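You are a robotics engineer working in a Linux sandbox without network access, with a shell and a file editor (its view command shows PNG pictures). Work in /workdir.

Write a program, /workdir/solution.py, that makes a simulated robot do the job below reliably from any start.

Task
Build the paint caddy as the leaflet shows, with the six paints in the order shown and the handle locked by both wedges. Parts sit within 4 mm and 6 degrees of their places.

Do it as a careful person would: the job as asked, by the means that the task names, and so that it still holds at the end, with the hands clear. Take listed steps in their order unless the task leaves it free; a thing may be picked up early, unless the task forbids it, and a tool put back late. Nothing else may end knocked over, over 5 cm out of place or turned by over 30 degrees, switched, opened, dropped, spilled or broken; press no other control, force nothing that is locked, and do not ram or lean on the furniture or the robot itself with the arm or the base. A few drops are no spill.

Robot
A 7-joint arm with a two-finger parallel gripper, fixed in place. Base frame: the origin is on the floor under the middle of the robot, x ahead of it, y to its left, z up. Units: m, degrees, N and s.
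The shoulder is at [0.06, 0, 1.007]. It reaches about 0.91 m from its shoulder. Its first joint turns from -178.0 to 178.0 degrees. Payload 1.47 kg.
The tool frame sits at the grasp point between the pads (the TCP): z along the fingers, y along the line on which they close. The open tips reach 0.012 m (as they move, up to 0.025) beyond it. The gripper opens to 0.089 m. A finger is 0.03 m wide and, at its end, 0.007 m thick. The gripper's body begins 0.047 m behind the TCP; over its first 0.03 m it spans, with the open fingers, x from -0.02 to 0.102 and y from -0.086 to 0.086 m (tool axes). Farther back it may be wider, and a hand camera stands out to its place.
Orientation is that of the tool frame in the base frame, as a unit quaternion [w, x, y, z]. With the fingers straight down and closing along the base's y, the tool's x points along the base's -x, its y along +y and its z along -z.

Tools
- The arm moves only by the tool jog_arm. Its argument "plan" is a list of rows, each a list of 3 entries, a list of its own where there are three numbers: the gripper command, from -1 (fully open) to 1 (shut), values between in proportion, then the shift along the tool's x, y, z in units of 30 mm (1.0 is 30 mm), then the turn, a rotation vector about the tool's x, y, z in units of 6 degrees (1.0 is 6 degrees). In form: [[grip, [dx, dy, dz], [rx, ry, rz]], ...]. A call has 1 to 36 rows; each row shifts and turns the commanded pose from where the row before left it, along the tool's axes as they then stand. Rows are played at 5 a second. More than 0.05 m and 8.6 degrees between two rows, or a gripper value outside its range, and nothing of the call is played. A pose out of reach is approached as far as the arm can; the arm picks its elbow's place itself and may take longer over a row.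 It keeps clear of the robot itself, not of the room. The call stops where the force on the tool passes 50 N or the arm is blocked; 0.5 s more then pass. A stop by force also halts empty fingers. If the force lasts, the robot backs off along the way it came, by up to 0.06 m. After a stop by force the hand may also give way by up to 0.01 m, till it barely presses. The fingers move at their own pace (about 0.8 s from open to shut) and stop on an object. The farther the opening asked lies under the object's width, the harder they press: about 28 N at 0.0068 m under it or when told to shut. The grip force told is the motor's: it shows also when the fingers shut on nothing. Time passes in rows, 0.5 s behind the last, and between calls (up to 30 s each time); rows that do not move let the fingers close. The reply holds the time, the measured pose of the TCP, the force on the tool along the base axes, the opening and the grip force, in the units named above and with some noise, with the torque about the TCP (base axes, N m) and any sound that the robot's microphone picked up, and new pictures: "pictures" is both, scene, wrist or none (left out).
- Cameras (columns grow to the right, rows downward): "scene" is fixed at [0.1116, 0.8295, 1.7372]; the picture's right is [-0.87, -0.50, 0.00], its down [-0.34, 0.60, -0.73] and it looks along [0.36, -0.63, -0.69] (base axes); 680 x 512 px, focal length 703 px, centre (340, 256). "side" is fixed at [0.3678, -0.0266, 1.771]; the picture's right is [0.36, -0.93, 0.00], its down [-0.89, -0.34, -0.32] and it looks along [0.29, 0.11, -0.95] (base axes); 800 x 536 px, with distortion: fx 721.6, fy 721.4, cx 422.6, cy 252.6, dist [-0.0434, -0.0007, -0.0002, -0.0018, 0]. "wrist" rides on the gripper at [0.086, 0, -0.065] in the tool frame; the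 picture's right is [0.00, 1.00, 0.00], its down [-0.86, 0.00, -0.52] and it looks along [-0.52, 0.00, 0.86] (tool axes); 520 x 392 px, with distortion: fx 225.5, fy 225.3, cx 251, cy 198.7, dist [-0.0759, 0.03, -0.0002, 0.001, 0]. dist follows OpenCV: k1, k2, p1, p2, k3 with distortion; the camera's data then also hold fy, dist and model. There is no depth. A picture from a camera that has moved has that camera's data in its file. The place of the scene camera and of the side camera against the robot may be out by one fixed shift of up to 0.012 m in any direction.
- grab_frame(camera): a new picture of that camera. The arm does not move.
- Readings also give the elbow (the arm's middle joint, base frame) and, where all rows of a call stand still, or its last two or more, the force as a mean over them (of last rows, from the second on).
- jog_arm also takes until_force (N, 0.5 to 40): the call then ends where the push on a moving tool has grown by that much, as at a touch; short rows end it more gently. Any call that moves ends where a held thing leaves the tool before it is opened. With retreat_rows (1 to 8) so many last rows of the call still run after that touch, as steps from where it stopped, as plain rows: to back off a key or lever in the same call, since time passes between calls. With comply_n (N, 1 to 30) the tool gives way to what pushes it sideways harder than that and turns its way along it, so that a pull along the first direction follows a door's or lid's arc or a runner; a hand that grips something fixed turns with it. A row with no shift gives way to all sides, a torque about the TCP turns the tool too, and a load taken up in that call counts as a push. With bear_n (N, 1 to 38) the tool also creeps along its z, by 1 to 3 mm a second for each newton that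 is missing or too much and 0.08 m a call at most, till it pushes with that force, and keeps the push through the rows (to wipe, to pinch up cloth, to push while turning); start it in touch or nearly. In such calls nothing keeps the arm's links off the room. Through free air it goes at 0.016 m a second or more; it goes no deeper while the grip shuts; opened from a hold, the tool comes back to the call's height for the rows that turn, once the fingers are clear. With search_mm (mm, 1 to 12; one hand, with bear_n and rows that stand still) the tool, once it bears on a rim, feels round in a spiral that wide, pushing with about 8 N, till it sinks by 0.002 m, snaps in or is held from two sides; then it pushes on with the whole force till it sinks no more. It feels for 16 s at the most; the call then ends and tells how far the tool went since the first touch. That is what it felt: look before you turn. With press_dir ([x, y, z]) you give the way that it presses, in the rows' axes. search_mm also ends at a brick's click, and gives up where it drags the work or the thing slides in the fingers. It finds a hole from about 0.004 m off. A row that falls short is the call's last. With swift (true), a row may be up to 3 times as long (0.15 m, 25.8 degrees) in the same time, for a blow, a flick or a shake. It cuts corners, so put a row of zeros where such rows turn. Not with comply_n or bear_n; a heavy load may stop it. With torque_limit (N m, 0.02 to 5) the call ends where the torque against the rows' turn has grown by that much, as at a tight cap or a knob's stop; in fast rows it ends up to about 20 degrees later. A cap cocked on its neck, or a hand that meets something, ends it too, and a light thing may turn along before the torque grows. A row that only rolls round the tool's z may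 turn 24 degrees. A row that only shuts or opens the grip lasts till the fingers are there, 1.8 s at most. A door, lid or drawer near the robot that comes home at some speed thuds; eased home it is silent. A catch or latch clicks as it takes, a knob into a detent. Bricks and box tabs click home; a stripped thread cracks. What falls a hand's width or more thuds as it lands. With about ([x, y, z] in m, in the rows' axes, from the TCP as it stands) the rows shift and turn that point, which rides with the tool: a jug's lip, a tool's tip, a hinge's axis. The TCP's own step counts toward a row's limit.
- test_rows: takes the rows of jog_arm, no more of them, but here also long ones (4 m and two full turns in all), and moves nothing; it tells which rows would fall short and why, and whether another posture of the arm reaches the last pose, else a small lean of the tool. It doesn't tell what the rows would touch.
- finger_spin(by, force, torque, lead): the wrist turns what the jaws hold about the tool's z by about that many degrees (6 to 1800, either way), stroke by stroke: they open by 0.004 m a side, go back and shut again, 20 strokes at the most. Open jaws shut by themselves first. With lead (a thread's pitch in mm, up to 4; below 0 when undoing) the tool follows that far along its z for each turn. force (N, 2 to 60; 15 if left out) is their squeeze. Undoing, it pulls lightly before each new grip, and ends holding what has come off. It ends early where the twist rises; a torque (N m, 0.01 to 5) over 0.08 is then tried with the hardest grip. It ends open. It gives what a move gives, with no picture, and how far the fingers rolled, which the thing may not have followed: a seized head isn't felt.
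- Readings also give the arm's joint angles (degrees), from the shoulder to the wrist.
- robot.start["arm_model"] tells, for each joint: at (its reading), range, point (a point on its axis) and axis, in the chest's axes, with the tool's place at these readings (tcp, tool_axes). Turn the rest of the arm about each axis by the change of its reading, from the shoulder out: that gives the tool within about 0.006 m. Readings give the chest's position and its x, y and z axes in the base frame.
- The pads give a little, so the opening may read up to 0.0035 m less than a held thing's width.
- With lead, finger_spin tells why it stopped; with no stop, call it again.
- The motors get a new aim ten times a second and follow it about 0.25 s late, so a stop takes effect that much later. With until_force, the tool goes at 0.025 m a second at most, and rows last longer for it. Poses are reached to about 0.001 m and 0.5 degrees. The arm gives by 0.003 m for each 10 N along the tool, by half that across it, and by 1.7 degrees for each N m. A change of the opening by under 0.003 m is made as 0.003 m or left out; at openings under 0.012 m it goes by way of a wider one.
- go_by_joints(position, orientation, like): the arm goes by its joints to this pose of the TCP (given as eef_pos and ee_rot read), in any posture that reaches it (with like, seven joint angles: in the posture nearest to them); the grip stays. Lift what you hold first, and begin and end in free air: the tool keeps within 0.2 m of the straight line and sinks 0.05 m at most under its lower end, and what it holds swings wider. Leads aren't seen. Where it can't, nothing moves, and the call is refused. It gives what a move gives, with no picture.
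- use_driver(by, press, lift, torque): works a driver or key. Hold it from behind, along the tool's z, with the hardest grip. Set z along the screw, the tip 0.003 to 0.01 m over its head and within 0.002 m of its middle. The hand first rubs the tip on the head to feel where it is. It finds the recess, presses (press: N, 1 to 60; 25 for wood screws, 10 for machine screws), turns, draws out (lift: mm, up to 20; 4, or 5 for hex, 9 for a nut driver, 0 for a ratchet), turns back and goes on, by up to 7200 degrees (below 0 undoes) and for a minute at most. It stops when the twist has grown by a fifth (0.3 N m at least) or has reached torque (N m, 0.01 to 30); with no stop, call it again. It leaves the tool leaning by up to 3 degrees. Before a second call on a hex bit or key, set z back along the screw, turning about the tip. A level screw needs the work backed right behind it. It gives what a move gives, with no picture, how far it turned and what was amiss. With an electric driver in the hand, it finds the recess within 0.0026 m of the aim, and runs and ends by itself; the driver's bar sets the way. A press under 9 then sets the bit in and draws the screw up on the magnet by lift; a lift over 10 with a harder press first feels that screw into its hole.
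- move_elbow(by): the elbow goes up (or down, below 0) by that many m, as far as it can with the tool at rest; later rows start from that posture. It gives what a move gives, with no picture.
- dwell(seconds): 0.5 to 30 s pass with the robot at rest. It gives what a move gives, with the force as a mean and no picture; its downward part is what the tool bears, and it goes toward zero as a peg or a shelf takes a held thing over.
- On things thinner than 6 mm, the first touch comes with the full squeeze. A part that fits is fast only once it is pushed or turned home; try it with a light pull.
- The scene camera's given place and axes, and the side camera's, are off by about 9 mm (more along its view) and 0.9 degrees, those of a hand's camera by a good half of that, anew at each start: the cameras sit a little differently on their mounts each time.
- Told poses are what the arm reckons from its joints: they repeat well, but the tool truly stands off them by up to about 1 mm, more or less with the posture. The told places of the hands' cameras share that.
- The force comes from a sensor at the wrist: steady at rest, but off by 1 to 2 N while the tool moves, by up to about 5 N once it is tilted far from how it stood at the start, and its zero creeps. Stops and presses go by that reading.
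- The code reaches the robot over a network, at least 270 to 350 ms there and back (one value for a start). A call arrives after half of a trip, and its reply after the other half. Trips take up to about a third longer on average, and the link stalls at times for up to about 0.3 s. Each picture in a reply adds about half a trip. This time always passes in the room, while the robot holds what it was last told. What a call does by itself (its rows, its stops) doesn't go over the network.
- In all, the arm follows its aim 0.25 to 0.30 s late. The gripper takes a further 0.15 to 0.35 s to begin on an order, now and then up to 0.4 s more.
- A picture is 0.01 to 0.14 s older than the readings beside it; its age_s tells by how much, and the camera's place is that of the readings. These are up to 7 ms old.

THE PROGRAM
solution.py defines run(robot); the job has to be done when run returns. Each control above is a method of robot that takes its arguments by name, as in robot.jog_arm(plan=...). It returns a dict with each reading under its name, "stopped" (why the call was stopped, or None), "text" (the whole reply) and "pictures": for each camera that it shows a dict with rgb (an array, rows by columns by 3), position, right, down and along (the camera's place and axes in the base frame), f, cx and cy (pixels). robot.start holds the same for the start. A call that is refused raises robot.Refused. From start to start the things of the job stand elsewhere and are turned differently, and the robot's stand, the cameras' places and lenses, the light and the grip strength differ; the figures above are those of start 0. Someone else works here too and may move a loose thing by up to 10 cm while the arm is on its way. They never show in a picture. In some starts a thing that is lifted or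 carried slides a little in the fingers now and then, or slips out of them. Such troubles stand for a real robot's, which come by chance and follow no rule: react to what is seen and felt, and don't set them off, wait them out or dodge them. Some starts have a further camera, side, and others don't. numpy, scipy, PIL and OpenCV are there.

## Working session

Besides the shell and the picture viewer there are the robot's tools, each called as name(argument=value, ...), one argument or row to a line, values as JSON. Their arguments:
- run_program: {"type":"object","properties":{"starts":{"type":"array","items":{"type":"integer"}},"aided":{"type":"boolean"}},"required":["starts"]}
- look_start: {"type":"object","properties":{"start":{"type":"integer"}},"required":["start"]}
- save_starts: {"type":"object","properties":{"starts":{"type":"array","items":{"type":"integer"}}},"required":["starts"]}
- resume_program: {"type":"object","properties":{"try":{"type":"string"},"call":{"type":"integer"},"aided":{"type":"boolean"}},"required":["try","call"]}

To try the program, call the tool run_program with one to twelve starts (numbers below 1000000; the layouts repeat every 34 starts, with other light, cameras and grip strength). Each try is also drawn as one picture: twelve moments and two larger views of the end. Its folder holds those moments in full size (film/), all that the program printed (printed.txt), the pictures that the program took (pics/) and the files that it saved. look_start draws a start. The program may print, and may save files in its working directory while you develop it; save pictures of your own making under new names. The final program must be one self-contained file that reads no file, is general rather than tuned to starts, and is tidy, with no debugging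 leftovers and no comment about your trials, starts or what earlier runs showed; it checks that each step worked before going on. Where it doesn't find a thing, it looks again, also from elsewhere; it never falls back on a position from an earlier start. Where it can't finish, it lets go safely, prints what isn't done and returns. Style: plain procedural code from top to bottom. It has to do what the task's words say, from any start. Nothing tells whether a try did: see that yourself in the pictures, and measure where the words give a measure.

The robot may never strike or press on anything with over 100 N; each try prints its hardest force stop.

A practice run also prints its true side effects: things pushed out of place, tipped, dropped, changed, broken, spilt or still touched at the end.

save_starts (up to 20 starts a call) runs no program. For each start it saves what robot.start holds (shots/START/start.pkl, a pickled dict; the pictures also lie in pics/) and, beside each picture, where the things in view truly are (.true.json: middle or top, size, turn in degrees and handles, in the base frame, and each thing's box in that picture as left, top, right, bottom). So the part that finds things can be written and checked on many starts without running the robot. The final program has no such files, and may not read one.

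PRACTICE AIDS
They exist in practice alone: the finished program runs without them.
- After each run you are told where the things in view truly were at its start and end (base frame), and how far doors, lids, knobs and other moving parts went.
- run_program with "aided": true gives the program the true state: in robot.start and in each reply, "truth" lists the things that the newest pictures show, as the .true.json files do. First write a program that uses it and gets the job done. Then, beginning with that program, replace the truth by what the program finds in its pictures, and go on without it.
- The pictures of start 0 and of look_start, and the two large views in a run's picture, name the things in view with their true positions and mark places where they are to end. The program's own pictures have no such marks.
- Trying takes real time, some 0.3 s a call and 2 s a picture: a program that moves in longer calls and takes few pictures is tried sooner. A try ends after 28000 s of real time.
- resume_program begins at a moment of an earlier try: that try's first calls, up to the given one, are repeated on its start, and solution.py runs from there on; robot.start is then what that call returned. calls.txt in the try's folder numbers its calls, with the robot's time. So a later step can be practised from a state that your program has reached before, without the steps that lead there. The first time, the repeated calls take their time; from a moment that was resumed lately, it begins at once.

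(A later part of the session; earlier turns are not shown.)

```bash
cd /workdir && cat src/d_find.py
```

```text
# ---------------------------------------------------------------- finding a thing that lies anyhow

def clues(view, colour):
    """Numbers for each pixel: nine whose quadratic form tells how well a direction in space fits
    the edge there, the edge's strength, whether the pixel has that colour, and a one."""
    image = cv2.GaussianBlur(view.image, (0, 0), 1.0)
    down, right = np.gradient(image, axis=(0, 1))
    v, u = np.indices(image.shape[:2])
    x, y = ((np.dstack([u, v]) - view.centre) / view.focal).transpose(2, 0, 1)[..., None]
    normal = np.stack([right, down, -right * x - down * y], axis=-1) @ camera(view)[:3, :3].T
    tensor = (normal.swapaxes(2, 3) @ normal).reshape(*u.shape, 9)
    strength = tensor[..., ::4].sum(axis=2, keepdims=True)
    edge = np.dstack([strength * np.eye(3).ravel() - 4 * tensor, strength]) / (strength + 60)
    hue, saturation, brightness = cv2.split(cv2.cvtColor(view.image / 255, cv2.COLOR_RGB2HSV))
    if colour == 'black':
        tinted = brightness < 0.3
    elif colour == 'pink':
        tinted = (hue_gap(hue, colour) < 38) & (saturation > 0.08)
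    elif colour == 'wood':
        tinted = (hue_gap(hue, colour) < 18) & (saturation > 0.12) & (brightness > 0.9)
    else:
        tinted = (hue_gap(hue, colour) < 18) & (saturation > (0.68 if colour == 'orange' else 0.45))
    return np.dstack([edge, tinted, np.ones(u.shape)]).astype(np.float32)


def evidence(thing, views, ticks):
    """The views' clues, averaged for each cell of a grid in the free space over the board."""
    grid = np.stack(np.meshgrid(*ticks, indexing='ij'), axis=-1)
    points = grid.reshape(-1, 3)
    clear = points[:, 2] - relief()[cells_of(points)]
    free = np.flatnonzero((clear > 1.5) & (clear < 125))
    coarse = grid[::3, ::3, ::3]
    parent = tuple(np.array(np.unravel_index(free, grid.shape[:3])) // 3)
    places = apply(board.pose, points[free])
    total = np.zeros((len(points), 12), np.float32)
    for view in views:
        seen = in_sight(view, apply(board.pose, coarse.reshape(-1, 3) + [0, 0, 7]))
        seen = seen.reshape(coarse.shape[:3])[parent]
        u, v = np.round(pixels(view, apply(inv(camera(view)), places[seen]))).astype(int).T
        height, width = view.image.shape[:2]
        total[free[seen]] += clues(view, thing.colour)[v.clip(0, height - 1), u.clip(0, width - 1)]
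    total /= np.maximum(total[:, 11:], 3)
    return points, total


def likely_poses(thing, views, x, y, count=12):
    """The poses near a place on the board that suit the evidence best, found by random search."""
    random = np.random.default_rng(len(thing.views))
    ticks = [np.arange(x - 180, x + 180, 3), np.arange(y - 180, y + 180, 3), np.arange(-6, 200, 3)]
    sizes = [len(line) for line in ticks]
    points, field = evidence(thing, views, ticks)
    edges = edges_from(thing.shape, np.array([0, 200, 200]))
    edges = edges[random.permutation(len(edges))] - np.r_[thing.shape.middle, 0, 0, 0]
    face = random.permutation(thing.shape.face)[:12] - thing.shape.middle

    def field_at(turns, shifts, own):
        cells = np.round((own @ turns.swapaxes(1, 2) + shifts[:, None] - points[0]) / 3).astype(int)
        return field[np.ravel_multi_index(cells.transpose(2, 0, 1), sizes, mode='clip')]

    def score(turns, shifts, few):
        along = edges[:few, 3:] @ turns.swapaxes(1, 2)
        square = (along[..., :, None] * along[..., None, :]).reshape(len(turns), -1, 9)
        agreement = (field_at(turns, shifts, edges[:few, :3])[..., :9] * square).sum(axis=2)
        tint = field_at(turns, shifts, face)[..., 10].mean(axis=1)
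        return (agreement.clip(0) ** 2).mean(axis=1) * (tint + (1 if thing.colour == 'wood' else 0.1))

    def frames(directions):
        side = np.cross(directions, random.normal(size=directions.shape))
        side /= norm(side, axis=1, keepdims=True)
        return np.stack([directions, side, np.cross(directions, side)], axis=-1)

    # Each guess lays one of the shape's edges along an edge on which the views agree.
    strong = np.flatnonzero(field[:, 9] > 0.3)
    if not len(strong):
        return []
    values, vectors = np.linalg.eigh(field[strong, :9].reshape(-1, 3, 3).astype(float))
    weight = values[:, 2].clip(1e-3) ** 5 * (field[strong, 10] + 0.1)
    guesses = []
    for _ in range(8):
        cell = random.choice(len(strong), 10000, p=weight / weight.sum())
        edge = random.choice(edges, 10000)
        along = vectors[cell, :, 2] * random.choice([-1, 1], (10000, 1))
        turns = frames(along) @ frames(edge[:, 3:]).swapaxes(1, 2)
        shifts = points[strong[cell]] - (turns @ edge[:, :3, None])[..., 0]
        best = np.argsort(-score(turns, shifts, 40))[:60]
        guesses.append((turns[best], shifts[best]))
    turns, shifts = (np.concatenate(items) for items in zip(*guesses))
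    scores, extent = score(turns, shifts, 100), np.ptp(thing.shape.skin, axis=0)
    for size in np.geomspace(12, 1, 150):
        spin = random.normal(size=shifts.shape) * size * 2 / (extent.sum() - extent)
        step = random.normal(size=shifts.shape) * size * extent / extent.max()
        moved = (turns @ Rotation.from_rotvec(spin * random.random(shifts.shape) ** 2).as_matrix(),
                 shifts + (turns @ step[..., None])[..., 0] * random.random((len(turns), 1)) ** 2
                 + random.normal(size=shifts.shape) * 0.7)
        new = score(*moved, 100)
        better = new > scores
        turns[better], shifts[better], scores[better] = moved[0][better], moved[1][better], new[better]
    found = []
    for k in np.argsort(-scores):
        place = pose(*shifts[k])
        place[:3, :3] = turns[k]
        place = board.pose @ place @ pose(*-thing.shape.middle)
        if all(apart(other @ twin, place) > 14 for other in found for twin in thing.shape.twins):
            found.append(place)
        if len(found) == count:
            break
    return found


def spot(thing, views, x, y):
    """Looks in the views for a lost thing near a place on the board. Tells whether it is found."""
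    last, heights, found = thing.pose, relief(), []
    guesses = likely_poses(thing, views, x, y)
    thing.lost = False
    for thing.pose in guesses:
        fit([thing], views, FALLEN, (4, 3, 3, 2, 1.5, 1.5))
        if is_seen(thing, views, 0.45) and headroom(heights, thing.pose, thing.shape.skin) < 6:
            shown = sum(len(visible_edges(view, thing)) for view in views)
            found.append((support(thing, views) * shown ** 0.3, thing.pose))
    thing.pose = max(found, key=lambda pair: pair[0])[1] if found else last
    thing.lost, thing.views = not found, views
    return bool(found)


def settle(thing):
    """Tells which way up a thing that was spotted lies, and whether it stands level."""
    twins = thing.shape.twins
    if thing.shape is PANEL and thing.colour == 'pink':
        probe, place, shown = thing.pose, thing.pose, -1
        thing.shape = HEART
        for thing.pose in (probe, probe @ twins[-1]):
            if support(thing, thing.views) > shown:
                place, shown = thing.pose, support(thing, thing.views)
        thing.shape, thing.pose, twins = PANEL, place, twins[:1]
    thing.pose = max((thing.pose @ twin for twin in twins), key=lambda place: place[2, 2] + place[2, 0] / 9)
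    height = between(board.pose, thing.pose)[2]
    ground = height - headroom(relief(thing, 0), thing.pose, thing.shape.skin)
    rests = [0, thing.seat[2, 3], ground] if thing.rack is None else [0, thing.rack[2, 3], thing.seat[2, 3], ground]
    rests = sorted((rest for rest in rests if abs(rest - height) < 2.5), key=lambda rest: abs(rest - height))
    thing.height = rests[0] if rests and slant(thing.pose[:3, 2]) < 3 else None
    if thing.height is not None:
        measure(thing, thing.views)


# ---------------------------------------------------------------- looking about

def overhead(tool):
    """The tool pose, at a height at which the whole hand clears everything."""
    lowest = apply(tool, hand_skin(round(arm.gap)))[:, 2].min()
    return within_reach(pose(z=board.pose[2, 3] + 228 - lowest) @ tool)


def rise():
    """Goes straight up until the hand clears everything, and rights it if it leans far."""
    if overhead(arm.aim)[2, 3] > arm.aim[2, 3] + 15:
        travel(within_reach(arm.aim @ pose(z=-35)), step=8)
        travel(overhead(arm.aim))
    if slant(-arm.aim[:3, 2]) > 40:
        travel(overhead(hand(*arm.aim[:3, 3], attitude(arm.aim)[2])))


def go_over(tool):
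    """Goes to a pose high over the given one."""
    rise()
    if slant(-tool[:3, 2]) > 40:
        swing_to(overhead(hand(*tool[:3, 3], attitude(tool)[2])))
        travel(overhead(tool))
    else:
        swing_to(overhead(tool))


def look_from(x, y, side, lean, height=250):
    """A view from over this place on the board, with the hand leaning toward the camera's side."""
    swing_to(within_reach(board.pose @ hand(x, y, height, side) @ pose(ry=lean)))
    return look()


def look_round(x, y):
    """Views of a place on the board from all sides and from above."""
    views = [look_from(min(x - 30, 60), y, 0, 28)]
    for side in (-135, -65, 0, 65, 135):
        out = 65 * np.exp(1j * np.radians(side))
        views.append(look_from(min(x + out.real, 90), y + out.imag, side, 5))
    return views


def is_seen(thing, views, least=0.55):
    return support(thing, views) > least and has_its_colour(thing, views)


def find(thing, views, reach=8):
    """Looks in the views for a thing close to where it was. Tells whether it is found."""
    last = thing.pose
    if thing.height is None:
        fit([thing], thing.views + 2 * views, FALLEN)
        return is_seen(thing, views, 0.4)
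    turns = (0,) if thing.shape is PAINT else (-2, 0, 2)
    thing.pose = candidates(thing.shape, views, last, reach, turns, 0.7, lowest=5)[0][1]
    measure(thing, views)
    if is_seen(thing, views):
        return True
    thing.pose = last
    return False


def follow_board(views):
    """If the board has been moved, finds it again and moves all that is on it along."""
    before = board.pose
    if support(board, views) < 0.3:
        board.pose = candidates(BOARD, views, before, 130, range(-40, 41, 2), 3, lowest=5)[0][1]
        fit([board], views, (20, 20, 0.1, 1e-3, 1e-3, 3), (10, 7, 5, 3))
    fit([board], views, (5, 5, 0.1, 1e-3, 1e-3, 1))
    if support(board, views) < 0.3:
        board.pose = before
    for thing in THINGS[1:]:
        if thing.pose is not None:
            thing.pose = board.pose @ inv(before) @ thing.pose


def search(thing):
    """Looks for a lost thing: first round where it was last, then all over the board."""
    rise()
    set_gap(88)
    x, y = between(board.pose, thing.pose @ pose(*thing.shape.middle))[:2]
    for x, y in [(x, y), (x + 25, y - 25), (-20, -280), (-20, 0), (-20, 280)]:
        views = look_round(x, y)
        follow_board(views)
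        refit(views)
        if spot(thing, views, x, y):
            settle(thing)
            return
    raise Trouble('it is not to be seen')


def refit(views):
    """Measures the caddy afresh, as it can slide in its jig. The deck, once on, shows that best."""
    before = base.pose
    if deck.done:
        measure(deck, views)
        base.pose = deck.pose
        measure(base, views, (0.5, 0.5, 0.3, 1e-3, 1e-3, 0.15))
    else:
        measure(base, views)
    for thing in STEPS:
        if thing.done and thing is not deck:
            thing.pose = base.pose @ inv(before) @ thing.pose
    if handle.done:
        measure(handle, views, (0.5, 2, 0.4, 1e-3, 1e-3, 0.2))


def find_kit():
    """Finds the work board with its racks from high over the table. Gives the views."""
    travel(within_reach(pose(z=200 + arm.shoulder[2] - arm.aim[2, 3]) @ arm.aim))
    low = SimpleNamespace(edges=KIT.edges[KIT.edges[:, 2] < 65])
    for middle in (50, -250, 350):
        views = []
        for y in (middle - 110, middle + 110):
            swing_to(within_reach(hand(*arm.shoulder + [390, y, 200]) @ pose(ry=30)))
            views.append(look())
        score, guess = max((candidates(low, views, pose(620, middle, z), (260, 320),
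                                       range(-20, 21, 2), 4)[0] for z in range(690, 811, 10)),
                           key=lambda candidate: candidate[0])
        if score > 0.4:
            board.pose = guess
            return views
    raise Trouble('the work board is not to be seen')


def survey():
    """Finds all parts, and with them how the camera truly sits on the hand."""
    views = find_kit()
    lens_spread = (6, 6, 6, 0.6, 0.6, 0.6)
    board.shape = KIT
    for place in ((-40, 0, 0, 35, 300), (30, 0, 0, 0), (-20, 60, 90, 0), (-20, 170, 90, 35),
                  (-20, 220, 90, -20), (-20, -60, -90, 0), (-20, -170, -90, 35),
                  (-20, -220, -90, -20)):
        views.append(look_from(*place))
        fit([board], views, (20, 20, 20, 0.001, 0.001, 3), (10, 7, 5, 3), lens_spread)
    board.shape = BOARD
    for thing in RACKED:
        thing.pose = board.pose @ thing.rack
    fit([board] + RACKED, views, (3, 3, 1, 0.02, 0.02, 1), lens_spread=lens_spread)
    if not is_seen(base, views):
        raise Trouble('the base is not to be seen in its jig')
    bottles = []
    for _, guess in candidates(PAINT, views, board.pose, (260, 480), cell=1.5, count=8):
        bottle = part('bottle', PAINT, None)
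        bottle.pose = guess
        fit([bottle], views)
        if support(bottle, views) > 0.55:
            bottles.append((bottle.pose, colour_of(bottle, views)[0]))
    gaps = np.array([[hue_gap(hue, paint.colour) for _, hue in bottles] for paint in paints])
    for row, column in zip(*linear_sum_assignment(gaps)):
        if gaps[row, column] < 25:
            paints[row].pose = bottles[column][0]
    for thing in STEPS:
        if thing.pose is None:
            thing.pose, thing.lost = board.pose.copy(), True
        elif not is_seen(thing, views, 0.45):
            thing.lost = True
    for thing in STEPS:
        if thing.lost:
            search(thing)
```

```bash
cd /workdir && cat src/e_take.py
```

```text
# ---------------------------------------------------------------- grasps

def grasp(tool, width, opening, cost=0.0, slack=pose()):
    """tool: the hand's pose on the part. slack: how the part gives way as the fingers shut."""
    return SimpleNamespace(tool=tool, width=width, opening=opening, cost=cost, slack=slack)


def fits(heights, tool, way):
    """Whether the hand can stand there, open and shut, without touching the height map."""
    return can_pose(tool) and all(headroom(heights, tool, hand_skin(round(gap))) > 0.4
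                                  for gap in (way.opening, way.width))


def way_in():
    """The base's frame, turned so that the handle comes in along y from the side nearer the robot."""
    return base.pose @ pose(rz=0 if board.pose[1, 3] > arm.shoulder[1] else 180)


def in_window(along, pitch=0.0, yaw=0.0):
    """The handle's pose with its axis through the first window and its middle so far beyond it."""
    return way_in() @ pose(0, -90.5, 157, rx=pitch, rz=-yaw) @ pose(0, along, -6)


def usual_grasp(thing, place):
    """The grasp with which a part that stands at this place is put in. It lets the hand and its
    camera pass the posts, and leans as far as the arm's reach needs."""
    if thing.shape is PANEL:
        return grasp(hand(0, 0 if thing.seat[0, 3] else -23, 44, 90), 6, 26)
    if thing.shape is PAINT:
        return grasp(hand(z=104, side=-90 * np.sign(thing.seat[1, 3])), 25.5, 46)
    for lean in range(25):
        if thing.shape is DECK:      # in two holes, across the corner
            tool = about((0, 27, 3), ry=-lean) @ hand(0, 27, 15 + max(lean - 3, 0) * 0.6, 41)
            way, farthest = grasp(tool, 49, 66), pose(z=20) @ place
        elif thing.shape is HANDLE:  # behind the middle, so that it goes in until it balances
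            tool = pose(0, -25 - lean / 3, 6, rx=-lean) @ hand(z=12 + lean / 4, side=-90)
            way, farthest = grasp(tool, 18, 36), pose(z=20) @ in_window(-135)
        else:                        # by the faces of the head
            tool = pose(z=39.5 + lean / 4, ry=-lean) @ hand(z=25)
            way, farthest = grasp(tool, 6, 24), base.pose @ thing.seat @ pose(z=55)
        if reaches(farthest @ tool):
            break
    return way


def equal_poses(thing, place):
    """The poses in which the part is as good as in this one. The hearts have to stay upright."""
    return [place @ twin for twin in thing.shape.twins if thing.colour != 'pink' or twin[2, 2] > 0]


def ready_pose(thing, place, heights):
    """Of the poses equal to this one, the best for the usual grasp; None if the hand cannot."""
    wanted = way_in() if thing is handle else base.pose
    for same in sorted(equal_poses(thing, place), key=lambda same: norm(between(wanted, same)[3:])):
        way = usual_grasp(thing, same)
        if same[2, 2] > 0 and fits(heights, same @ way.tool, way):
            return same
    return None


def grasps_at(frame, width, depths, leans, opening=None):
    """Grasps across the frame's y from its z side, with the pads reaching `depth` past its origin."""
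    ways = []
    for depth, lean, side in product(depths, leans, (0, 180)):
        angle = np.radians(lean)
        tips = frame @ pose(-11 * np.sin(2 * angle), 0, 15.5 * abs(np.sin(angle)) - depth, ry=lean)
        ways.append(grasp(tips @ hand(z=fingertip(width), side=side), width, opening or width + 16,
                          abs(frame[1, 3]) / 3 + abs(lean) / 5 + 100 / depth))
    return ways


def other_grasps(form):
    """The grasps by which a part can be picked up when it lies anyhow."""
    ways, sideways = [], pose(ry=90) @ pose(rz=90)
    if form is PANEL:
        for y in (0, 25, 50):
            ways += grasps_at(pose(3, y, 25.1) @ sideways, 50, (3.5, 5, 9), (-20, 0, 20), 64)
            for way, tip in product(grasps_at(pose(0, y, 50.2, rz=90), 6, (10, 16, 22), range(-45, 46, 15)),
                                    range(-24, 25, 4)):
                ways.append(grasp(way.tool, 6, 22 + 1.6 * abs(tip), way.cost + 2.5 * abs(tip),
                                  about((0, 0, 3), ry=tip)))
    elif form is DECK:
        for turn in (-41, 41):
            ways += grasps_at(pose(0, 27, 6, rz=turn), 49, (4.5, 10), (0,), 66)
        ways += grasps_at(pose(23.5, 27, 6), 36, (5, 10), (-12, -6, 0, 6, 12), 48)
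        ways += grasps_at(pose(55, 0, 3) @ pose(ry=90) @ pose(rz=90), 6, (12,), (-30, 0, 30))
        ways += grasps_at(pose(0, 85.5, 3, rx=-90), 6, (12,), (-30, 0, 30))
    elif form is PAINT:
        ways += grasps_at(pose(z=100), 25.5, (10, 19), (0, 20, 40))
        for z in (35, 55):
            ways += grasps_at(pose(z=z, ry=90), 34, (7, 13), (-60, -45, -30, 0, 30, 45), 48)
    elif form is HANDLE:
        for y in (0, 25, 50, 75):
            ways += grasps_at(pose(0, y, 12, rz=90), 18, (7, 10.5, 15), (-25, 0, 25))
            ways += grasps_at(pose(9, y, 6) @ sideways, 12, (10, 15), (-25, 0, 25))
    else:
        ways += grasps_at(pose(z=54), 6, (14,), (0, 30, 60))
        ways += grasps_at(pose(0, 3, 42, rx=-90) @ pose(rz=90), 22, (3.5, 4.8, 9), range(-60, 61, 15))
    return [grasp(twin @ way.tool, way.width, way.opening, way.cost, twin @ way.slack @ inv(twin))
            for way in ways for twin in form.twins]


# ---------------------------------------------------------------- taking, carrying, putting down

# Sideways steps, in mm, for the tries at an opening.
TRIES = 0.7 * np.array([(0, 0), (0, 0), (1, 0), (-1, 0), (0, 1), (0, -1), (1, 1), (-1, -1),
                        (1, -1), (-1, 1), (2, 0), (-2, 0), (0, 2), (0, -2)])


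def take(thing, way):
    """Brings the hand round a thing, checking by eye twice, and shuts it."""
    def tool(back=0):
        return within_reach(thing.pose @ way.slack @ way.tool @ pose(z=-back))

    go_over(tool(70))
    set_gap(way.opening)
    travel(tool(70))
    thing.lost = not find(thing, [look()])
    if thing.lost:
        raise Trouble('it is not where it was')
    travel(tool(40))
    thing.lost = not (move(tool(), step=3, until_force=4) and find(thing, [look()], 3))
    if thing.lost:
        raise Trouble('the hand does not get round it')
    travel(tool())
    off = between(arm.aim, arm.tool) * [1, 0, 1, 0, 1, 0]
    set_gap(0)
    if abs(arm.gap - way.width) > 3:
        set_gap(way.opening)
        thing.lost = True
        raise Trouble('the fingers have missed it')
    thing.hold = inv(arm.aim @ pose(*off)) @ thing.pose @ way.slack
    arm.held, arm.width, arm.first_hold = thing, arm.gap, thing.hold


def let_go(thing, room):
    """Opens the fingers by `room`."""
    leave(thing)
    set_gap(arm.width + room)


def carry(thing, *places, pivot=None, step=10.0, force=7):
    """Moves the held thing through these poses, tipped where the reach needs that, until it meets
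    that force. Tells whether it got through."""
    goals = [within_reach(place @ inv(thing.hold), place[:3, 3] if pivot is None else pivot)
             for place in places]
    return move(*goals, step=step, until_force=force)


def carry_low(thing, goal):
    """Takes the held thing to over the goal."""
    places = low_way(thing, goal, 26 if thing.shape is PAINT else 19)
    if not carry(thing, *places):
        carry(thing, pose(z=12) @ held_at(thing), force=15)
        check_hold(thing, look())
        raise Trouble('it met something on its way')


def check_hold(thing, view):
    """Measures how the thing sits in the fingers. Gives how far it has slid and turned in them."""
    start, down = thing.hold, -view.tool[2, :3] * [1, 0, 1]
    fit([thing], [view], HELD, (4, 3, 2, 1.5))
    best, score = thing.hold, support(thing, [view]) + 0.1
    for slide, turn in product((0, 3, 6, 9, 12, 15), (0, 3, -3, 8, -8, 15, -15, 24, -24)):
        if score < 0.95 and (turn == 0 or thing.shape is not WEDGE):
            thing.hold = pose(*slide * down) @ about(PADS[:3, 3], ry=turn) @ start
            fit([thing], [view], SLID)
            rating = support(thing, [view]) - abs(turn) / 200
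            if rating > max(score, 0.5):
                best, score = thing.hold, rating
    thing.hold = best
    change = between(PADS, best @ inv(arm.first_hold) @ PADS)
    return norm(change[:3]), norm(change[3:])


def lower_into(thing, seat, mouth, inside):
    """Lowers the thing into the opening whose rim it meets `mouth` mm over its seat, until it is
    only `inside` mm over it. seat gives that pose from a view. Gives the seat and where the rim is."""
    for dx, dy in TRIES:
        view = look()
        if check_hold(thing, view)[1] > 5:
            raise Trouble('it has turned in the fingers')
        place = seat(view)
        line = place @ pose(dx, dy)
        rim = apply(line, [0, 0, mouth])
        if carry(thing, line @ pose(z=mouth + 3), pivot=rim, step=2, force=3):
            carry(thing, line @ pose(z=inside), pivot=rim, step=1, force=3)
        height = between(line, held_at(thing))[2]
        if height < inside + 3:
            return place, rim
        if height > mouth + 2.5:
            thing.hold = inv(arm.tool) @ pose(z=mouth - height) @ held_at(thing)
        carry(thing, place @ pose(z=mouth + 8), pivot=rim, step=4, force=15)
    raise Trouble('it does not go in')


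def press_home(thing, place, pivot, force=4):
    """Lowers the thing until it bears."""
    if carry(thing, place @ pose(z=4), pivot=pivot, step=3, force=force + 4):
        carry(thing, place @ pose(z=-6), pivot=pivot, step=1, force=force)


def bare_places(thing, *turns):
    """Poses near the thing in which it would rest, turned like this, on a bare part of the board."""
    heights, skin, places = relief(thing, 6), thing.shape.skin[::7], []
    here = between(board.pose, thing.pose if thing.hold is None else held_at(thing))
    for turn, x, y in product(turns, range(-120, 100, 15), range(-330, 331, 20)):
        place = pose(x, y, -apply(turn, thing.shape.skin[::2])[:, 2].min()) @ turn
        if (np.abs(apply(place, skin)[:, :2]) < (135, 365)).all():
            if headroom(heights, board.pose @ place, skin) > -0.5:
                places.append((np.hypot(x - here[0], y - here[1]) + x / 2, board.pose @ place))
    return [place for _, place in sorted(places, key=lambda pair: pair[0])]


def resting_places(thing):
    """Lists of poses to put a thing down in: first those from which it can be put in as usual,
    then those from which it can be taken in a better way."""
    heights = relief(thing, 3)
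    if thing.shape is PANEL or thing.shape is PAINT:
        places = (place for place in bare_places(thing, pose())
                  if ready_pose(thing, place, heights) is not None)
        yield list(islice(places, 0, 16, 2))
    else:
        yield [board.pose @ thing.rack]
    if thing.shape is PANEL:    # flat on the end walls, where the fingers get round its top edge
        yield [base.pose @ pose(-26, 0, 63, ry=-90)]
    if thing.shape is PANEL or thing is handle:    # so slanted that it falls flat
        yield bare_places(thing, *(pose(ry=angle) for angle in (-50, -35, 35, 50)))[:60:3]
    else:
        yield bare_places(thing, *(pose(rz=turn) @ pose(rx=90) for turn in (0, 90, 180, 270)))[:24:3]


def plan_putting(thing, ways):
    """The best of these grasps, each with the tool's pose at the start, and a place to go with it."""
    for places in resting_places(thing):
        options = []
        for (way, start), place in product(ways, places):
            for same in equal_poses(thing, place):
                end = same @ way.tool
                if end[2, 2] < -0.1:
                    turned = slant(start[:3, :3].T @ end[:3, 2]) + slant([0, 0, start[:3, 0] @ end[:3, 0]])
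                    cost = (slant(-start[:3, 2]) ** 2 + slant(-end[:3, 2]) ** 2) / 100 + turned / 15
                    options.append((cost + way.cost + norm(end[:3, 3] - start[:3, 3]) / 15, way, same))
        options.sort(key=lambda option: option[0])
        for heights in (relief(thing, 4), relief(thing, 1)):
            for _, way, place in options[:6000]:
                if fits(heights, place @ way.tool, way):
                    return way, place
    raise Trouble('there is no way to stand it up')


def put_at(thing, place):
    """Puts the held thing down there. Unless it then stands level, it has to be looked for."""
    def stand(view):
        follow_board([view])
        return min(equal_poses(thing, board.pose @ thing.rack), key=lambda same: apart(same, place))

    level_there = slant(place[:3, 2]) < 3 or slant(place[:3, 2]) > 177
    carry_low(thing, pose(z=12) @ place)
    if thing.shape is WEDGE and level_there:
        place = lower_into(thing, stand, 24, 11)[0]
    carry(thing, pose(z=-7) @ place, step=1.2, force=3)
    let_go(thing, 14)
    thing.pose = max(equal_poses(thing, place), key=lambda same: same[2, 2])
    thing.height, thing.lost = between(board.pose, thing.pose)[2], not level_there
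    travel(within_reach(arm.aim @ pose(z=-35)), step=4)


def put_down(thing):
    """Finds a place for the held thing and puts it there."""
    way = grasp(inv(thing.hold), arm.width, arm.width + 14)
    put_at(thing, plan_putting(thing, [(way, arm.aim)])[1])


def stand_up(thing):
    """Takes a thing by any grasp that the hand has room for, and puts it down in a better pose."""
    tight, roomy, with_it, ways = relief(thing, 1), relief(thing, 4), relief(), []
    for way in other_grasps(thing.shape):
        tool = thing.pose @ way.slack @ way.tool
        if tool[2, 2] < -0.1 and fits(tight, tool, way) and fits(with_it, tool @ pose(z=-45), way):
            way.cost += 0 if fits(roomy, tool, way) else 25
            ways.append((way, tool))
    way, place = plan_putting(thing, sorted(ways, key=lambda pair: pair[0].cost)[:150])
    take(thing, way)
    move(within_reach(pose(z=5) @ arm.aim @ pose(z=-10)), step=2, until_force=10)
    put_at(thing, place)
```

```bash
cd /workdir && cat src/f_build.py dev.py mk.py
```

```text
# ---------------------------------------------------------------- putting the parts in

def seat_of(thing):
    """Where the part belongs: a paint under its hole, a wedge in its slot."""
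    if thing.shape is PAINT:
        return standing(deck.pose @ thing.seat, thing.seat[2, 3])
    if thing.shape is WEDGE:
        x = between(base.pose, handle.pose @ pose(y=thing.seat[1, 3]))[0]
        return base.pose @ pose(x, between(base.pose, handle.pose)[1]) @ thing.seat
    return base.pose @ thing.seat


def watch_caddy(view):
    """Measures the caddy in this view, and the board too if the caddy is not where it was."""
    refit([view])
    if max(support(thing, [view]) for thing in (board, deck if deck.done else base)) < 0.3:
        follow_board([view])
        refit([view])
        raise Trouble('the caddy is not where it was')


def is_seated(thing):
    """Whether the part sits in its place. If so, its frame is made to agree with the seat's."""
    seat = base.pose @ thing.seat
    place = min(equal_poses(thing, thing.pose), key=lambda same: apart(seat, same))
    off = between(seat, place)
    if norm(off[:3]) > 3.5 or norm(off[3:5 if thing.shape is PAINT else 6]) > 5:
        return False
    thing.pose, thing.height = place, thing.seat[2, 3]
    return True


def confirm(thing):
    """Backs off from the part just let go and looks whether it sits in its place."""
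    travel(within_reach(arm.aim @ pose(z=-35)), step=6)
    travel(within_reach(pose(z=35) @ arm.aim))
    view = look()
    refit([view])
    thing.pose = standing(thing.pose, thing.seat[2, 3])
    fit([thing], [view], (3, 3, 3, 1, 1, 2))
    thing.lost = not (is_seen(thing, [view], 0.5) and is_seated(thing))


def put_in(thing):
    """Takes a side, the divider, the deck, a paint or a wedge and lowers it into its place."""
    def seat(view):
        watch_caddy(view)
        return seat_of(thing)

    # The rim's height over the seat, a height at which the part is surely in, and the last push.
    mouth, inside, force = ((51, 42, 4) if thing.shape is PANEL else (114, 100, 4) if thing is deck
                            else (57, 47, 4) if thing.shape is PAINT else (36, 15, 8))
    take(thing, usual_grasp(thing, thing.pose))
    # The divider and the back side pass between the posts turned, which leaves room at their ends.
    turn = pose(rz=30 if thing.shape is PANEL and thing.seat[0, 3] >= 0 else 0)
    carry_low(thing, seat_of(thing) @ pose(z=mouth + 17) @ turn)
    view = look()
    if check_hold(thing, view)[1] > 5:
        raise Trouble('it has turned in the fingers')
    if not carry(thing, seat(view) @ pose(z=mouth + 9), step=6, force=4):
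        carry(thing, pose(z=8) @ held_at(thing), force=15)
    place, rim = lower_into(thing, seat, mouth, inside)
    press_home(thing, place, (rim + place[:3, 3]) / 2 if thing.shape is PANEL else rim, force)
    let_go(thing, 15 if thing is deck else 10)
    confirm(thing)


def depth_in_window(place):
    """How far the middle of a handle in this pose is past the first window; None if it is not in."""
    x, y, z = apply(inv(place), apply(in_window(0), HANDLE.middle)) - HANDLE.middle
    if np.hypot(x, z) > 5 or abs(y) > 112:
        return None
    return -y * np.sign(place[:3, 1] @ way_in()[:3, 1])


def sight_handle():
    """Measures the held handle and the caddy. Tells whether the handle still sits well in the hand."""
    view = look()
    slid, turned = check_hold(handle, view)
    watch_caddy(view)
    return slid < 7 and turned < 4


def slide_handle(*places):
    """Pushes the handle along in the windows, with a fresh look each time that it rubs."""
    for place in places:
        for _ in range(4):
            if carry(handle, place(), step=2, force=3):
                break
            sight_handle()
        else:
            raise Trouble('it jams in the windows')


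def enter_first_window():
    """Brings the handle to the first window from outside, and its end into it."""
    carry_low(handle, in_window(-140))
    for dx, dz in TRIES[:, ::-1] * 1.2:
        if not sight_handle():
            raise Trouble('it has slid in the fingers')
        carry(handle, in_window(-126), step=4)
        sight_handle()
        shift = pose(dx, 0, dz)
        carry(handle, in_window(-122) @ shift, step=2)
        if carry(handle, in_window(-113) @ shift, step=1, force=3):
            return shift
        carry(handle, in_window(-126), step=4, force=15)
    raise Trouble('it does not go into the first window')


def enter_second_window():
    """Slides the handle on until its end is in the second window. Gives its pitch and yaw."""
    for dx, dz in TRIES[:, ::-1] * 1.2:
        carry(handle, in_window(55), step=3, force=4)
        sight_handle()
        aim = np.degrees(np.array([dz, dx]) / 176)
        carry(handle, in_window(59, *aim), step=2)
        if carry(handle, in_window(68, *aim), step=1, force=3):
            return aim
    raise Trouble('it does not go into the second window')


def rest_handle(along):
    """Lets the handle go where it lies on the sills."""
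    sight_handle()
    carry(handle, in_window(along) @ pose(z=-0.7), step=1.5)
    let_go(handle, 14)
    handle.height = handle.seat[2, 3]


def put_handle_in():
    """Pushes the handle into the first window until it balances, then takes it again inside."""
    along, shift = depth_in_window(handle.pose), pose()
    handle.pose = min(equal_poses(handle, handle.pose), key=lambda same: apart(in_window(0), same)
                      ) if along is not None else handle.pose
    if along is None or along < -10:
        take(handle, usual_grasp(handle, handle.pose))
        if along is None:
            along, shift = -113, pose(*enter_first_window()[:3, 3] / 2)
        slide_handle(*(lambda depth=depth: in_window(depth) @ shift
                       for depth in range(-100, 1, 25) if depth > along))
        rest_handle(0)
        along = 0
    take(handle, grasp(hand(0, 25 - along if along < 70 else 0, 19, -90), 18, 36))
    aim = enter_second_window() if along < 70 else (0, 0)
    slide_handle(lambda: in_window(88, *aim))
    rest_handle(90.5)
    confirm(handle)


# ---------------------------------------------------------------- the job

def free_the_hand():
    """Puts the held thing down where it is safe."""
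    thing = arm.held
    along = depth_in_window(held_at(thing)) if thing is handle else None
    if along is not None and along > -10:
        rest_handle(along if along > 70 else 0)
        return
    if along is not None:
        carry(handle, in_window(-140), step=4, force=15)
    put_down(thing)


def next_step(thing):
    """Does what the part needs next, as things now stand."""
    if arm.held:
        free_the_hand()
    elif thing.lost:
        search(thing)
    elif is_seated(thing):
        thing.done = True
    elif thing is handle and depth_in_window(thing.pose) is not None:
        put_handle_in()
    else:
        place = None if thing.height is None else ready_pose(thing, thing.pose, relief(thing))
        if place is None:
            stand_up(thing)
        else:
            thing.pose = place
            put_handle_in() if thing is handle else put_in(thing)


def build(thing):
    """Works on a part until it sits in its place."""
    for _ in range(24):
        try:
            next_step(thing)
        except Trouble as trouble:
            print(f'{thing.name}: {trouble}')
        if thing.done:
            return
    raise Trouble(f'the {thing.name} could not be put in')


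def begin(robot):
    arm.robot = robot
    arm.shoulder = 1000 * np.add(robot.start['chest position'], robot.start['arm_model']['point'][1])
    note(robot.start)
    arm.aim = arm.tool


def run(robot):
    begin(robot)
    try:
        survey()
        for thing in STEPS:
            build(thing)
        rise()
    except Trouble as trouble:
        print('Stopped:', trouble)

# ======== development wrapper
import pickle, time, traceback, sys
np.set_printoptions(precision=2, suppress=True, linewidth=200)
LOG = []; DV = dict(calls=0, last=None, truth={}, t=0, notes=[], quiet=0); OUT = open('log.txt', 'w')
def _rel(T):
    o = base.pose if base.pose is not None else np.eye(4)
    return between(o, T)
_print = print
def _say(*a): _print('#%d t%.0f' % (DV['calls'], DV['t']), *a, file=OUT, flush=True)
def print(*a): _say('NOTE', *a); DV['notes'].append('#%d ' % DV['calls'] + ' '.join(map(str, a)))
class Spy:
    def __init__(s, r): s.r = r; s.start = r.start; s.Refused = r.Refused
    def __getattr__(s, n):
        f = getattr(s.r, n)
        def g(**k):
            DV['calls'] += 1
            try: r = f(**k)
            except s.Refused as e: DV['calls'] -= 0; _say('  REFUSED', n, str(e)[:200]); raise
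            DV['last'] = r; DV['t'] = r.get('time', DV['t'])
            if 'thud' in r['text']: _say('  SOUND thud')
            if r.get('stopped') and 'as was asked' not in r['stopped']: _say('  STOPPED', r['stopped'], r['joint angles'])
            return r
        return g
def _mid(t): return apply(held_at(t), t.shape.middle)
def _snap():
    return dict(arm={k: v for k, v in vars(arm).items() if k not in ('robot', 'held')}, held=arm.held and arm.held.name,
                things={t.name: {k: v for k, v in vars(t).items() if k not in ('shape', 'views')} for t in THINGS})
_look, _move, _fit, _build, _set_gap, _run, _check_hold, _spot, _settle, _next, _take, _put_at, _carry_low = look, move, fit, build, set_gap, run, check_hold, spot, settle, next_step, take, put_at, carry_low
def look():
    v = _look(); v.call = DV['calls']
    truth = DV['last'].get('truth', [])
    LOG.append(dict(call=v.call, tool=v.tool, gap=v.gap, dist=v.dist, focal=v.focal, centre=v.centre, before=pickle.dumps(_snap()), truth=truth))
    if len(LOG) > 1: LOG[-2].setdefault('after', LOG[-1]['before'])
    held = arm.held
    for t in truth:
        c = 1000 * np.array(t['centre']); old = DV['truth'].setdefault(t['name'], [])
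        new = not any(norm(c - o) < 2.5 and abs(t['tilt'] - k) < 2 for o, k in old)
        if held and norm(c - _mid(held)) < 25 and held.name.split()[-1] in t['name']:
            _say('   HELD truth-est', v.tool[:3, :3].T @ (c - _mid(held)), 'yaw', t['yaw'], 'tilt', t['tilt'], 'est', _rel(held_at(held))[3:])
        elif new and len(LOG) > 10 and base.pose is not None: _say('   truth', t['name'], apply(inv(base.pose), c), t['yaw'], t['tilt'])
        if new: old.append((c, t['tilt']))
    return v
def move(*g, **k):
    if LOG: LOG[-1].setdefault('after', pickle.dumps(_snap()))
    ok = _move(*g, **k); r = DV['last']
    if 'until_force' in k or not ok:
        _say('  move', 'ok  ' if ok else 'STOP', _rel(held_at(arm.held) if arm.held else arm.tool @ pose(rx=180)), 'err', between(arm.aim, arm.tool), 'F', r['ft_force'], r['wrist_torque'])
    return ok
def fit(things, views, *a, **k):
    old = [(t.pose, t.hold) for t in things]
    _fit(things, views, *a, **k)
    if not DV['quiet'] and len(things) == 1 and base.pose is not None:
        for t, (p, h) in zip(things, old):
            _say('  fit', t.name, between(p, t.pose), 'sup %.2f' % support(t, views), _rel(t.pose) if t is not base else 'board %.2f' % support(board, views))
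def check_hold(t, v):
    h = t.hold; DV['quiet'] += 1
    try: r = _check_hold(t, v)
    finally: DV['quiet'] -= 1
    _say('  hold', between(PADS, t.hold @ inv(h) @ PADS), 'sup %.2f' % support(t, [v]), 'slid %.1f turned %.1f' % r, 'SLID' if r[0] > 3 or r[1] > 2.5 else ''); return r
def spot(t, views, x, y):
    DV['quiet'] += 1; t0 = time.time()
    pickle.dump(dict(name=t.name, calls=[v.call for v in views], x=x, y=y, snap=pickle.dumps(_snap())), open('spot_%d.pkl' % DV['calls'], 'wb'))
    try: r = _spot(t, views, x, y)
    finally: DV['quiet'] -= 1
    _say('  SPOT', t.name, r, '%.0fs' % (time.time() - t0), 'sup %.2f' % support(t, views) if r else ''); return r
def settle(t):
    _settle(t); _say('  SETTLED mid', apply(inv(base.pose) @ t.pose, t.shape.middle), 'rot', _rel(t.pose)[3:], 'slant %.0f' % slant(t.pose[:3, 2]), 'height', t.height)
def take(t, w):
    _say('  TAKE', t.name, 'tool', between(np.eye(4), w.tool), 'w', w.width, w.opening, 'slack', between(np.eye(4), w.slack)[4].round(), 'att', attitude(t.pose @ w.slack @ w.tool)); _take(t, w)
def put_at(t, p):
    _say('  PUT', t.name, _rel(p), 'att', attitude(p @ inv(t.hold))); _put_at(t, p)
def carry_low(t, goal):
    todo = INJECT.get(t.name) or INJECT.get(t.name.split()[-1]); DV.setdefault('n', {}); n = DV['n'][t.name] = DV['n'].get(t.name, 0) + 1
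    t0 = time.time(); places = low_way(t, goal, 26 if t.shape is PAINT else 19) if todo or ROUTES else None
    if places: _say('  ROUTE %.0fs' % (time.time() - t0), len(places), ' '.join(str(_rel(p)[[0, 1, 2, 5]].round().astype(int)) for p in places[::max(1, len(places) // 8)] + places[-1:]))
    if todo and n == 1 and RND.random() < todo[0]:
        k = int(RND.uniform(*todo[1:3]) * (len(places) - 3)) + 1
        carry(t, *places[:k]); held, arm.held = arm.held, None; arm.grip = 1 - (arm.width + 5) / 44.4
        kick = pose(0, 0, todo[3] * RND.random(), *RND.normal(size=3) * todo[4]) if len(todo) > 3 else pose()
        if len(todo) > 3: arm.grip = 1.0; carry(t, pose(z=kick[2, 3]) @ places[k]); carry(t, pose(z=kick[2, 3]) @ places[k] @ about(t.shape.middle, *between(pose(), kick)[3:])); arm.grip = 1 - (arm.width + 12) / 44.4; places[k:] = [held_at(t)] * 3
        _say('  INJECT', _rel(held_at(t))); carry(t, *places[k:k + 3]); t.lost = True; leave(t); raise Trouble('injected drop')
    _carry_low(t, goal)
def set_gap(g):
    _set_gap(g)
    if g == 0: _say('  shut', round(arm.gap, 1), DV['last']['grip_force'], DV['last']['ft_force'])
def next_step(t):
    pickle.dump(_snap(), open('state_%d.pkl' % DV['calls'], 'wb')); _say('--- step'); _next(t)
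def build(t):
    _say('=====', t.name); _build(t)
def run(robot):
    global RND
    RND = np.random.default_rng(int(np.asarray(robot.start['pictures']['wrist']['rgb']).sum()) if 'wrist' in robot.start.get('pictures', {}) else 0)
    robot = Spy(robot)
    try:
        if RESUME is None: _run(robot)
        else:
            begin(robot); DV['calls'] = RESUME[0]; s = pickle.loads(RESUME[1]); vars(arm).update(s['arm'])
            for t in THINGS:
                vars(t).update({k: v for k, v in s['things'][t.name].items() if k not in ('seat', 'rack')})
                if t.name == s['held']: arm.held = t
                elif t.height is None and not t.done: t.lost = True
            LOG.extend([{}] * 10)
            for t in [t for t in STEPS if not t.done][:RESUME[2]]: build(t)
            rise()
    except Exception: traceback.print_exc(file=OUT); _print(traceback.format_exc()[-700:])
    _say('end', [t.name for t in STEPS if not t.done]); _print('; '.join(DV['notes'])[-500:]); _print('left:', [t.name for t in STEPS if not t.done]); pickle.dump([l for l in LOG if 'call' in l], open('log.pkl', 'wb'))
import sys,glob,os
src=''.join(open(f).read() for f in sorted(glob.glob('src/*.py')))
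if len(sys.argv)>1 and sys.argv[1]=='final': open('solution.py','w').write(src); sys.exit()
res='None'
if len(sys.argv)>2: res=repr((int(sys.argv[2]),open(f'runs/{sys.argv[1]}/state_{sys.argv[2]}.pkl','rb').read(),int(sys.argv[3]) if len(sys.argv)>3 else 99))
open('solution.py','w').write(src+open('dev.py').read()+'RESUME='+res+'\nINJECT='+os.environ.get('INJ','{}')+'\nROUTES='+os.environ.get('ROUTES','0')+'\n')
```

```bash
cd /workdir && cat t4.py dv.py dv2.py st.py ed.py; ls; ls runs | tail -30
```

```text
from dv import *
import sys
for run in sys.argv[1:]:
  restore(open(f'runs/{run}/state_21.pkl','rb').read()); print(run, board.pose[:3,3])
  for t in STEPS:
    t0=time.time()
    p=ready_pose(t,t.pose,relief(t))
    if p is None:
        tight, roomy, with_it, ways = relief(t, 1), relief(t, 4), relief(), []
        for way in other_grasps(t.shape):
            tool = t.pose @ way.slack @ way.tool
            if tool[2, 2] < -0.1 and fits(tight, tool, way) and fits(with_it, tool @ pose(z=-45), way): ways.append((way,tool))
        print(t.name,'not ready',len(ways),time.time()-t0)
        way,place=plan_putting(t,sorted(ways, key=lambda pair: pair[0].cost)[:150]); print('   ',between(np.eye(4),way.tool),between(np.eye(4),way.slack)[4],between(base.pose,place),time.time()-t0)
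        t.pose=place; p=ready_pose(t,t.pose,relief(t))
    t.pose=p; w=usual_grasp(t,p); arm.aim=arm.tool=p@w.tool; t.hold=inv(w.tool); arm.gap=w.width
    mouth=51 if t.shape is PANEL else 114 if t is deck else 57 if t.shape is PAINT else 36
    goal=in_window(-140) if t is handle else seat_of(t)@pose(z=mouth+17)@pose(rz=30 if t.shape is PANEL and t.seat[0,3]>=0 else 0)
    t0=time.time(); P=low_way(t,goal,26 if t.shape is PAINT else 19)
    print(t.name,'%.1fs'%(time.time()-t0),len(P),' '.join(','.join(map(str,between(base.pose,p)[[0,1,2,5]].round().astype(int))) for p in P[::max(1,len(P)//9)]+P[-1:]))
    t.hold=None; t.pose=seat_of(t); t.done=True
import pickle,sys,glob,time
exec(''.join(open(f).read() for f in sorted(glob.glob('src/*.py'))))
np.set_printoptions(precision=2,suppress=True,linewidth=170)
def restore(b):
    s=pickle.loads(b)
    if 'arm' in s: vars(arm).update(s['arm'])
    else: arm.lens=s['lens']; arm.aim=arm.tool=s['aim']; arm.shoulder=np.array([60,0,1007.]); arm.gap=30
    arm.held=None
    for t in THINGS:
        vars(t).update({k:v for k,v in s['things'][t.name].items() if k not in('seat','rack')})
        if t.hold is not None: arm.held=t
class Run:
    def __init__(s,r):
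        s.r='runs/'+r; s.log=pickle.load(open(s.r+'/log.pkl','rb')); s.f=sorted(glob.glob(s.r+'/pics/*wrist.png'),key=lambda f:int(f.split('/')[-1].split('_')[0]))
        s.f=s.f[-len(s.log):]; s.calls=[l['call'] for l in s.log]
    def view(s,c,when='after'):
        i=s.calls.index(c); l=s.log[i]; rgb=cv2.imread(s.f[i])[:,:,::-1]
        v=SimpleNamespace(rgb=rgb,image=cv2.GaussianBlur(rgb.astype(np.float32),(0,0),0.6),name=s.r[5:]+' #%d'%c,truth=l.get('truth',[]),**{k:l[k] for k in('tool','gap','dist','focal','centre')})
        if when: restore(l.get(when,l['before']))
        return v
def draw(v,things=None,s=2):
    im=cv2.resize(np.ascontiguousarray(v.rgb),None,fx=s,fy=s,interpolation=cv2.INTER_CUBIC)
    for t in THINGS if things is None else things:
        if t.pose is None or t.lost: continue
        e=visible_edges(v,t)
        for u in pixels(v,apply(inv(camera(v))@pose_in(v,t),e[:,:3])): cv2.circle(im,tuple(np.round(((u+.5)*s-.5)*16).astype(int)),12,(0,0,255) if t.hold is None else (0,255,0),-1,cv2.LINE_AA,4)
    cv2.putText(im,v.name,(4,14),0,0.5,(255,0,0))
    return im
def tile(ims,cols,out='pics/a.png'):
    h=max(i.shape[0] for i in ims);w=max(i.shape[1] for i in ims)
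    W=np.zeros((h*((len(ims)+cols-1)//cols),w*cols,3),np.uint8)
    for i,m in enumerate(ims): W[h*(i//cols):h*(i//cols)+m.shape[0],w*(i%cols):w*(i%cols)+m.shape[1]]=m
    cv2.imwrite(out,W[:,:,::-1])
import sys
from dv import *
s=float(sys.argv[1]); ims=[]
for a in sys.argv[3:]:
    r,c=a.split(':'); R=Run(r); c=min(R.calls,key=lambda k:abs(k-int(c.rstrip('n'))))
    ims.append(draw(R.view(c),things=[] if a.endswith('n') else None,s=s))
tile(ims,int(sys.argv[2]))
import sys,re,glob
for r in sorted(glob.glob('runs/'+sys.argv[1]+'*')):
    print('==',r); cur='';prev=0;stops=0;out=[]
    for l in open(r+'/printed.txt'):
        l=re.sub(r' +',' ',l.strip())
        if '=====' in l:
            if stops>2: out.append(f'{cur} stops {stops}')
            cur=l.split('===== ')[1];prev=0;stops=0
        elif 'HELD truth' in l:
            d=[float(x) for x in l[l.index('[')+1:l.index(']')].split()]
            if max(map(abs,d))>2.4: out.append(f'{cur} {l[:70]}')
        elif 'move STOP' in l: stops+=1
        elif any(k in l for k in('SLID','FAILED','SOUND','STOPPED','Stopped','Error','left:','NOTE')): out.append(cur+': '+l[:200])
    print('\n'.join('   '+o for o in out))
def sub(f,a,b,n=1):
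    f='src/'+f if not f.startswith('dev') else f
    s=open(f).read()
    assert s.count(a)>=1,(f,a)
    assert n==0 or s.count(a)==n,(f,a,s.count(a))
    open(f,'w').write(s.replace(a,b))
def block(f,start,end,new):
    f='src/'+f if not f.startswith('dev') else f
    s=open(f).read(); i=s.index(start); j=s.index(end,i) if end else len(s)
    open(f,'w').write(s[:i]+new+s[j:])
body.py
c1.py
cal1.py
cal2.py
dev.py
dev_v1.py
dv.py
dv2.py
ed.py
fx.py
kin.py
leaf.py
lib0.py
meas.py
mk.py
mont.py
off.py
ortho.py
pics
r1.py
r2.py
r3.py
runs
shots
solution.py
src
src_v1
st.py
start0
t1.py
t2.py
t3.py
t4.py
t_hold.py
tr.py
008_start0
009_start4
010_start4
011_start10
011_start14
011_start2
011_start26
012_start3
013_start3
014_start3
015_start0
015_start17
015_start2
015_start27
015_start31
015_start4
016_start1
016_start11
016_start12
016_start13
016_start15
016_start16
016_start18
016_start5
016_start6
016_start7
016_start8
016_start9
017_start1
018_start1
```

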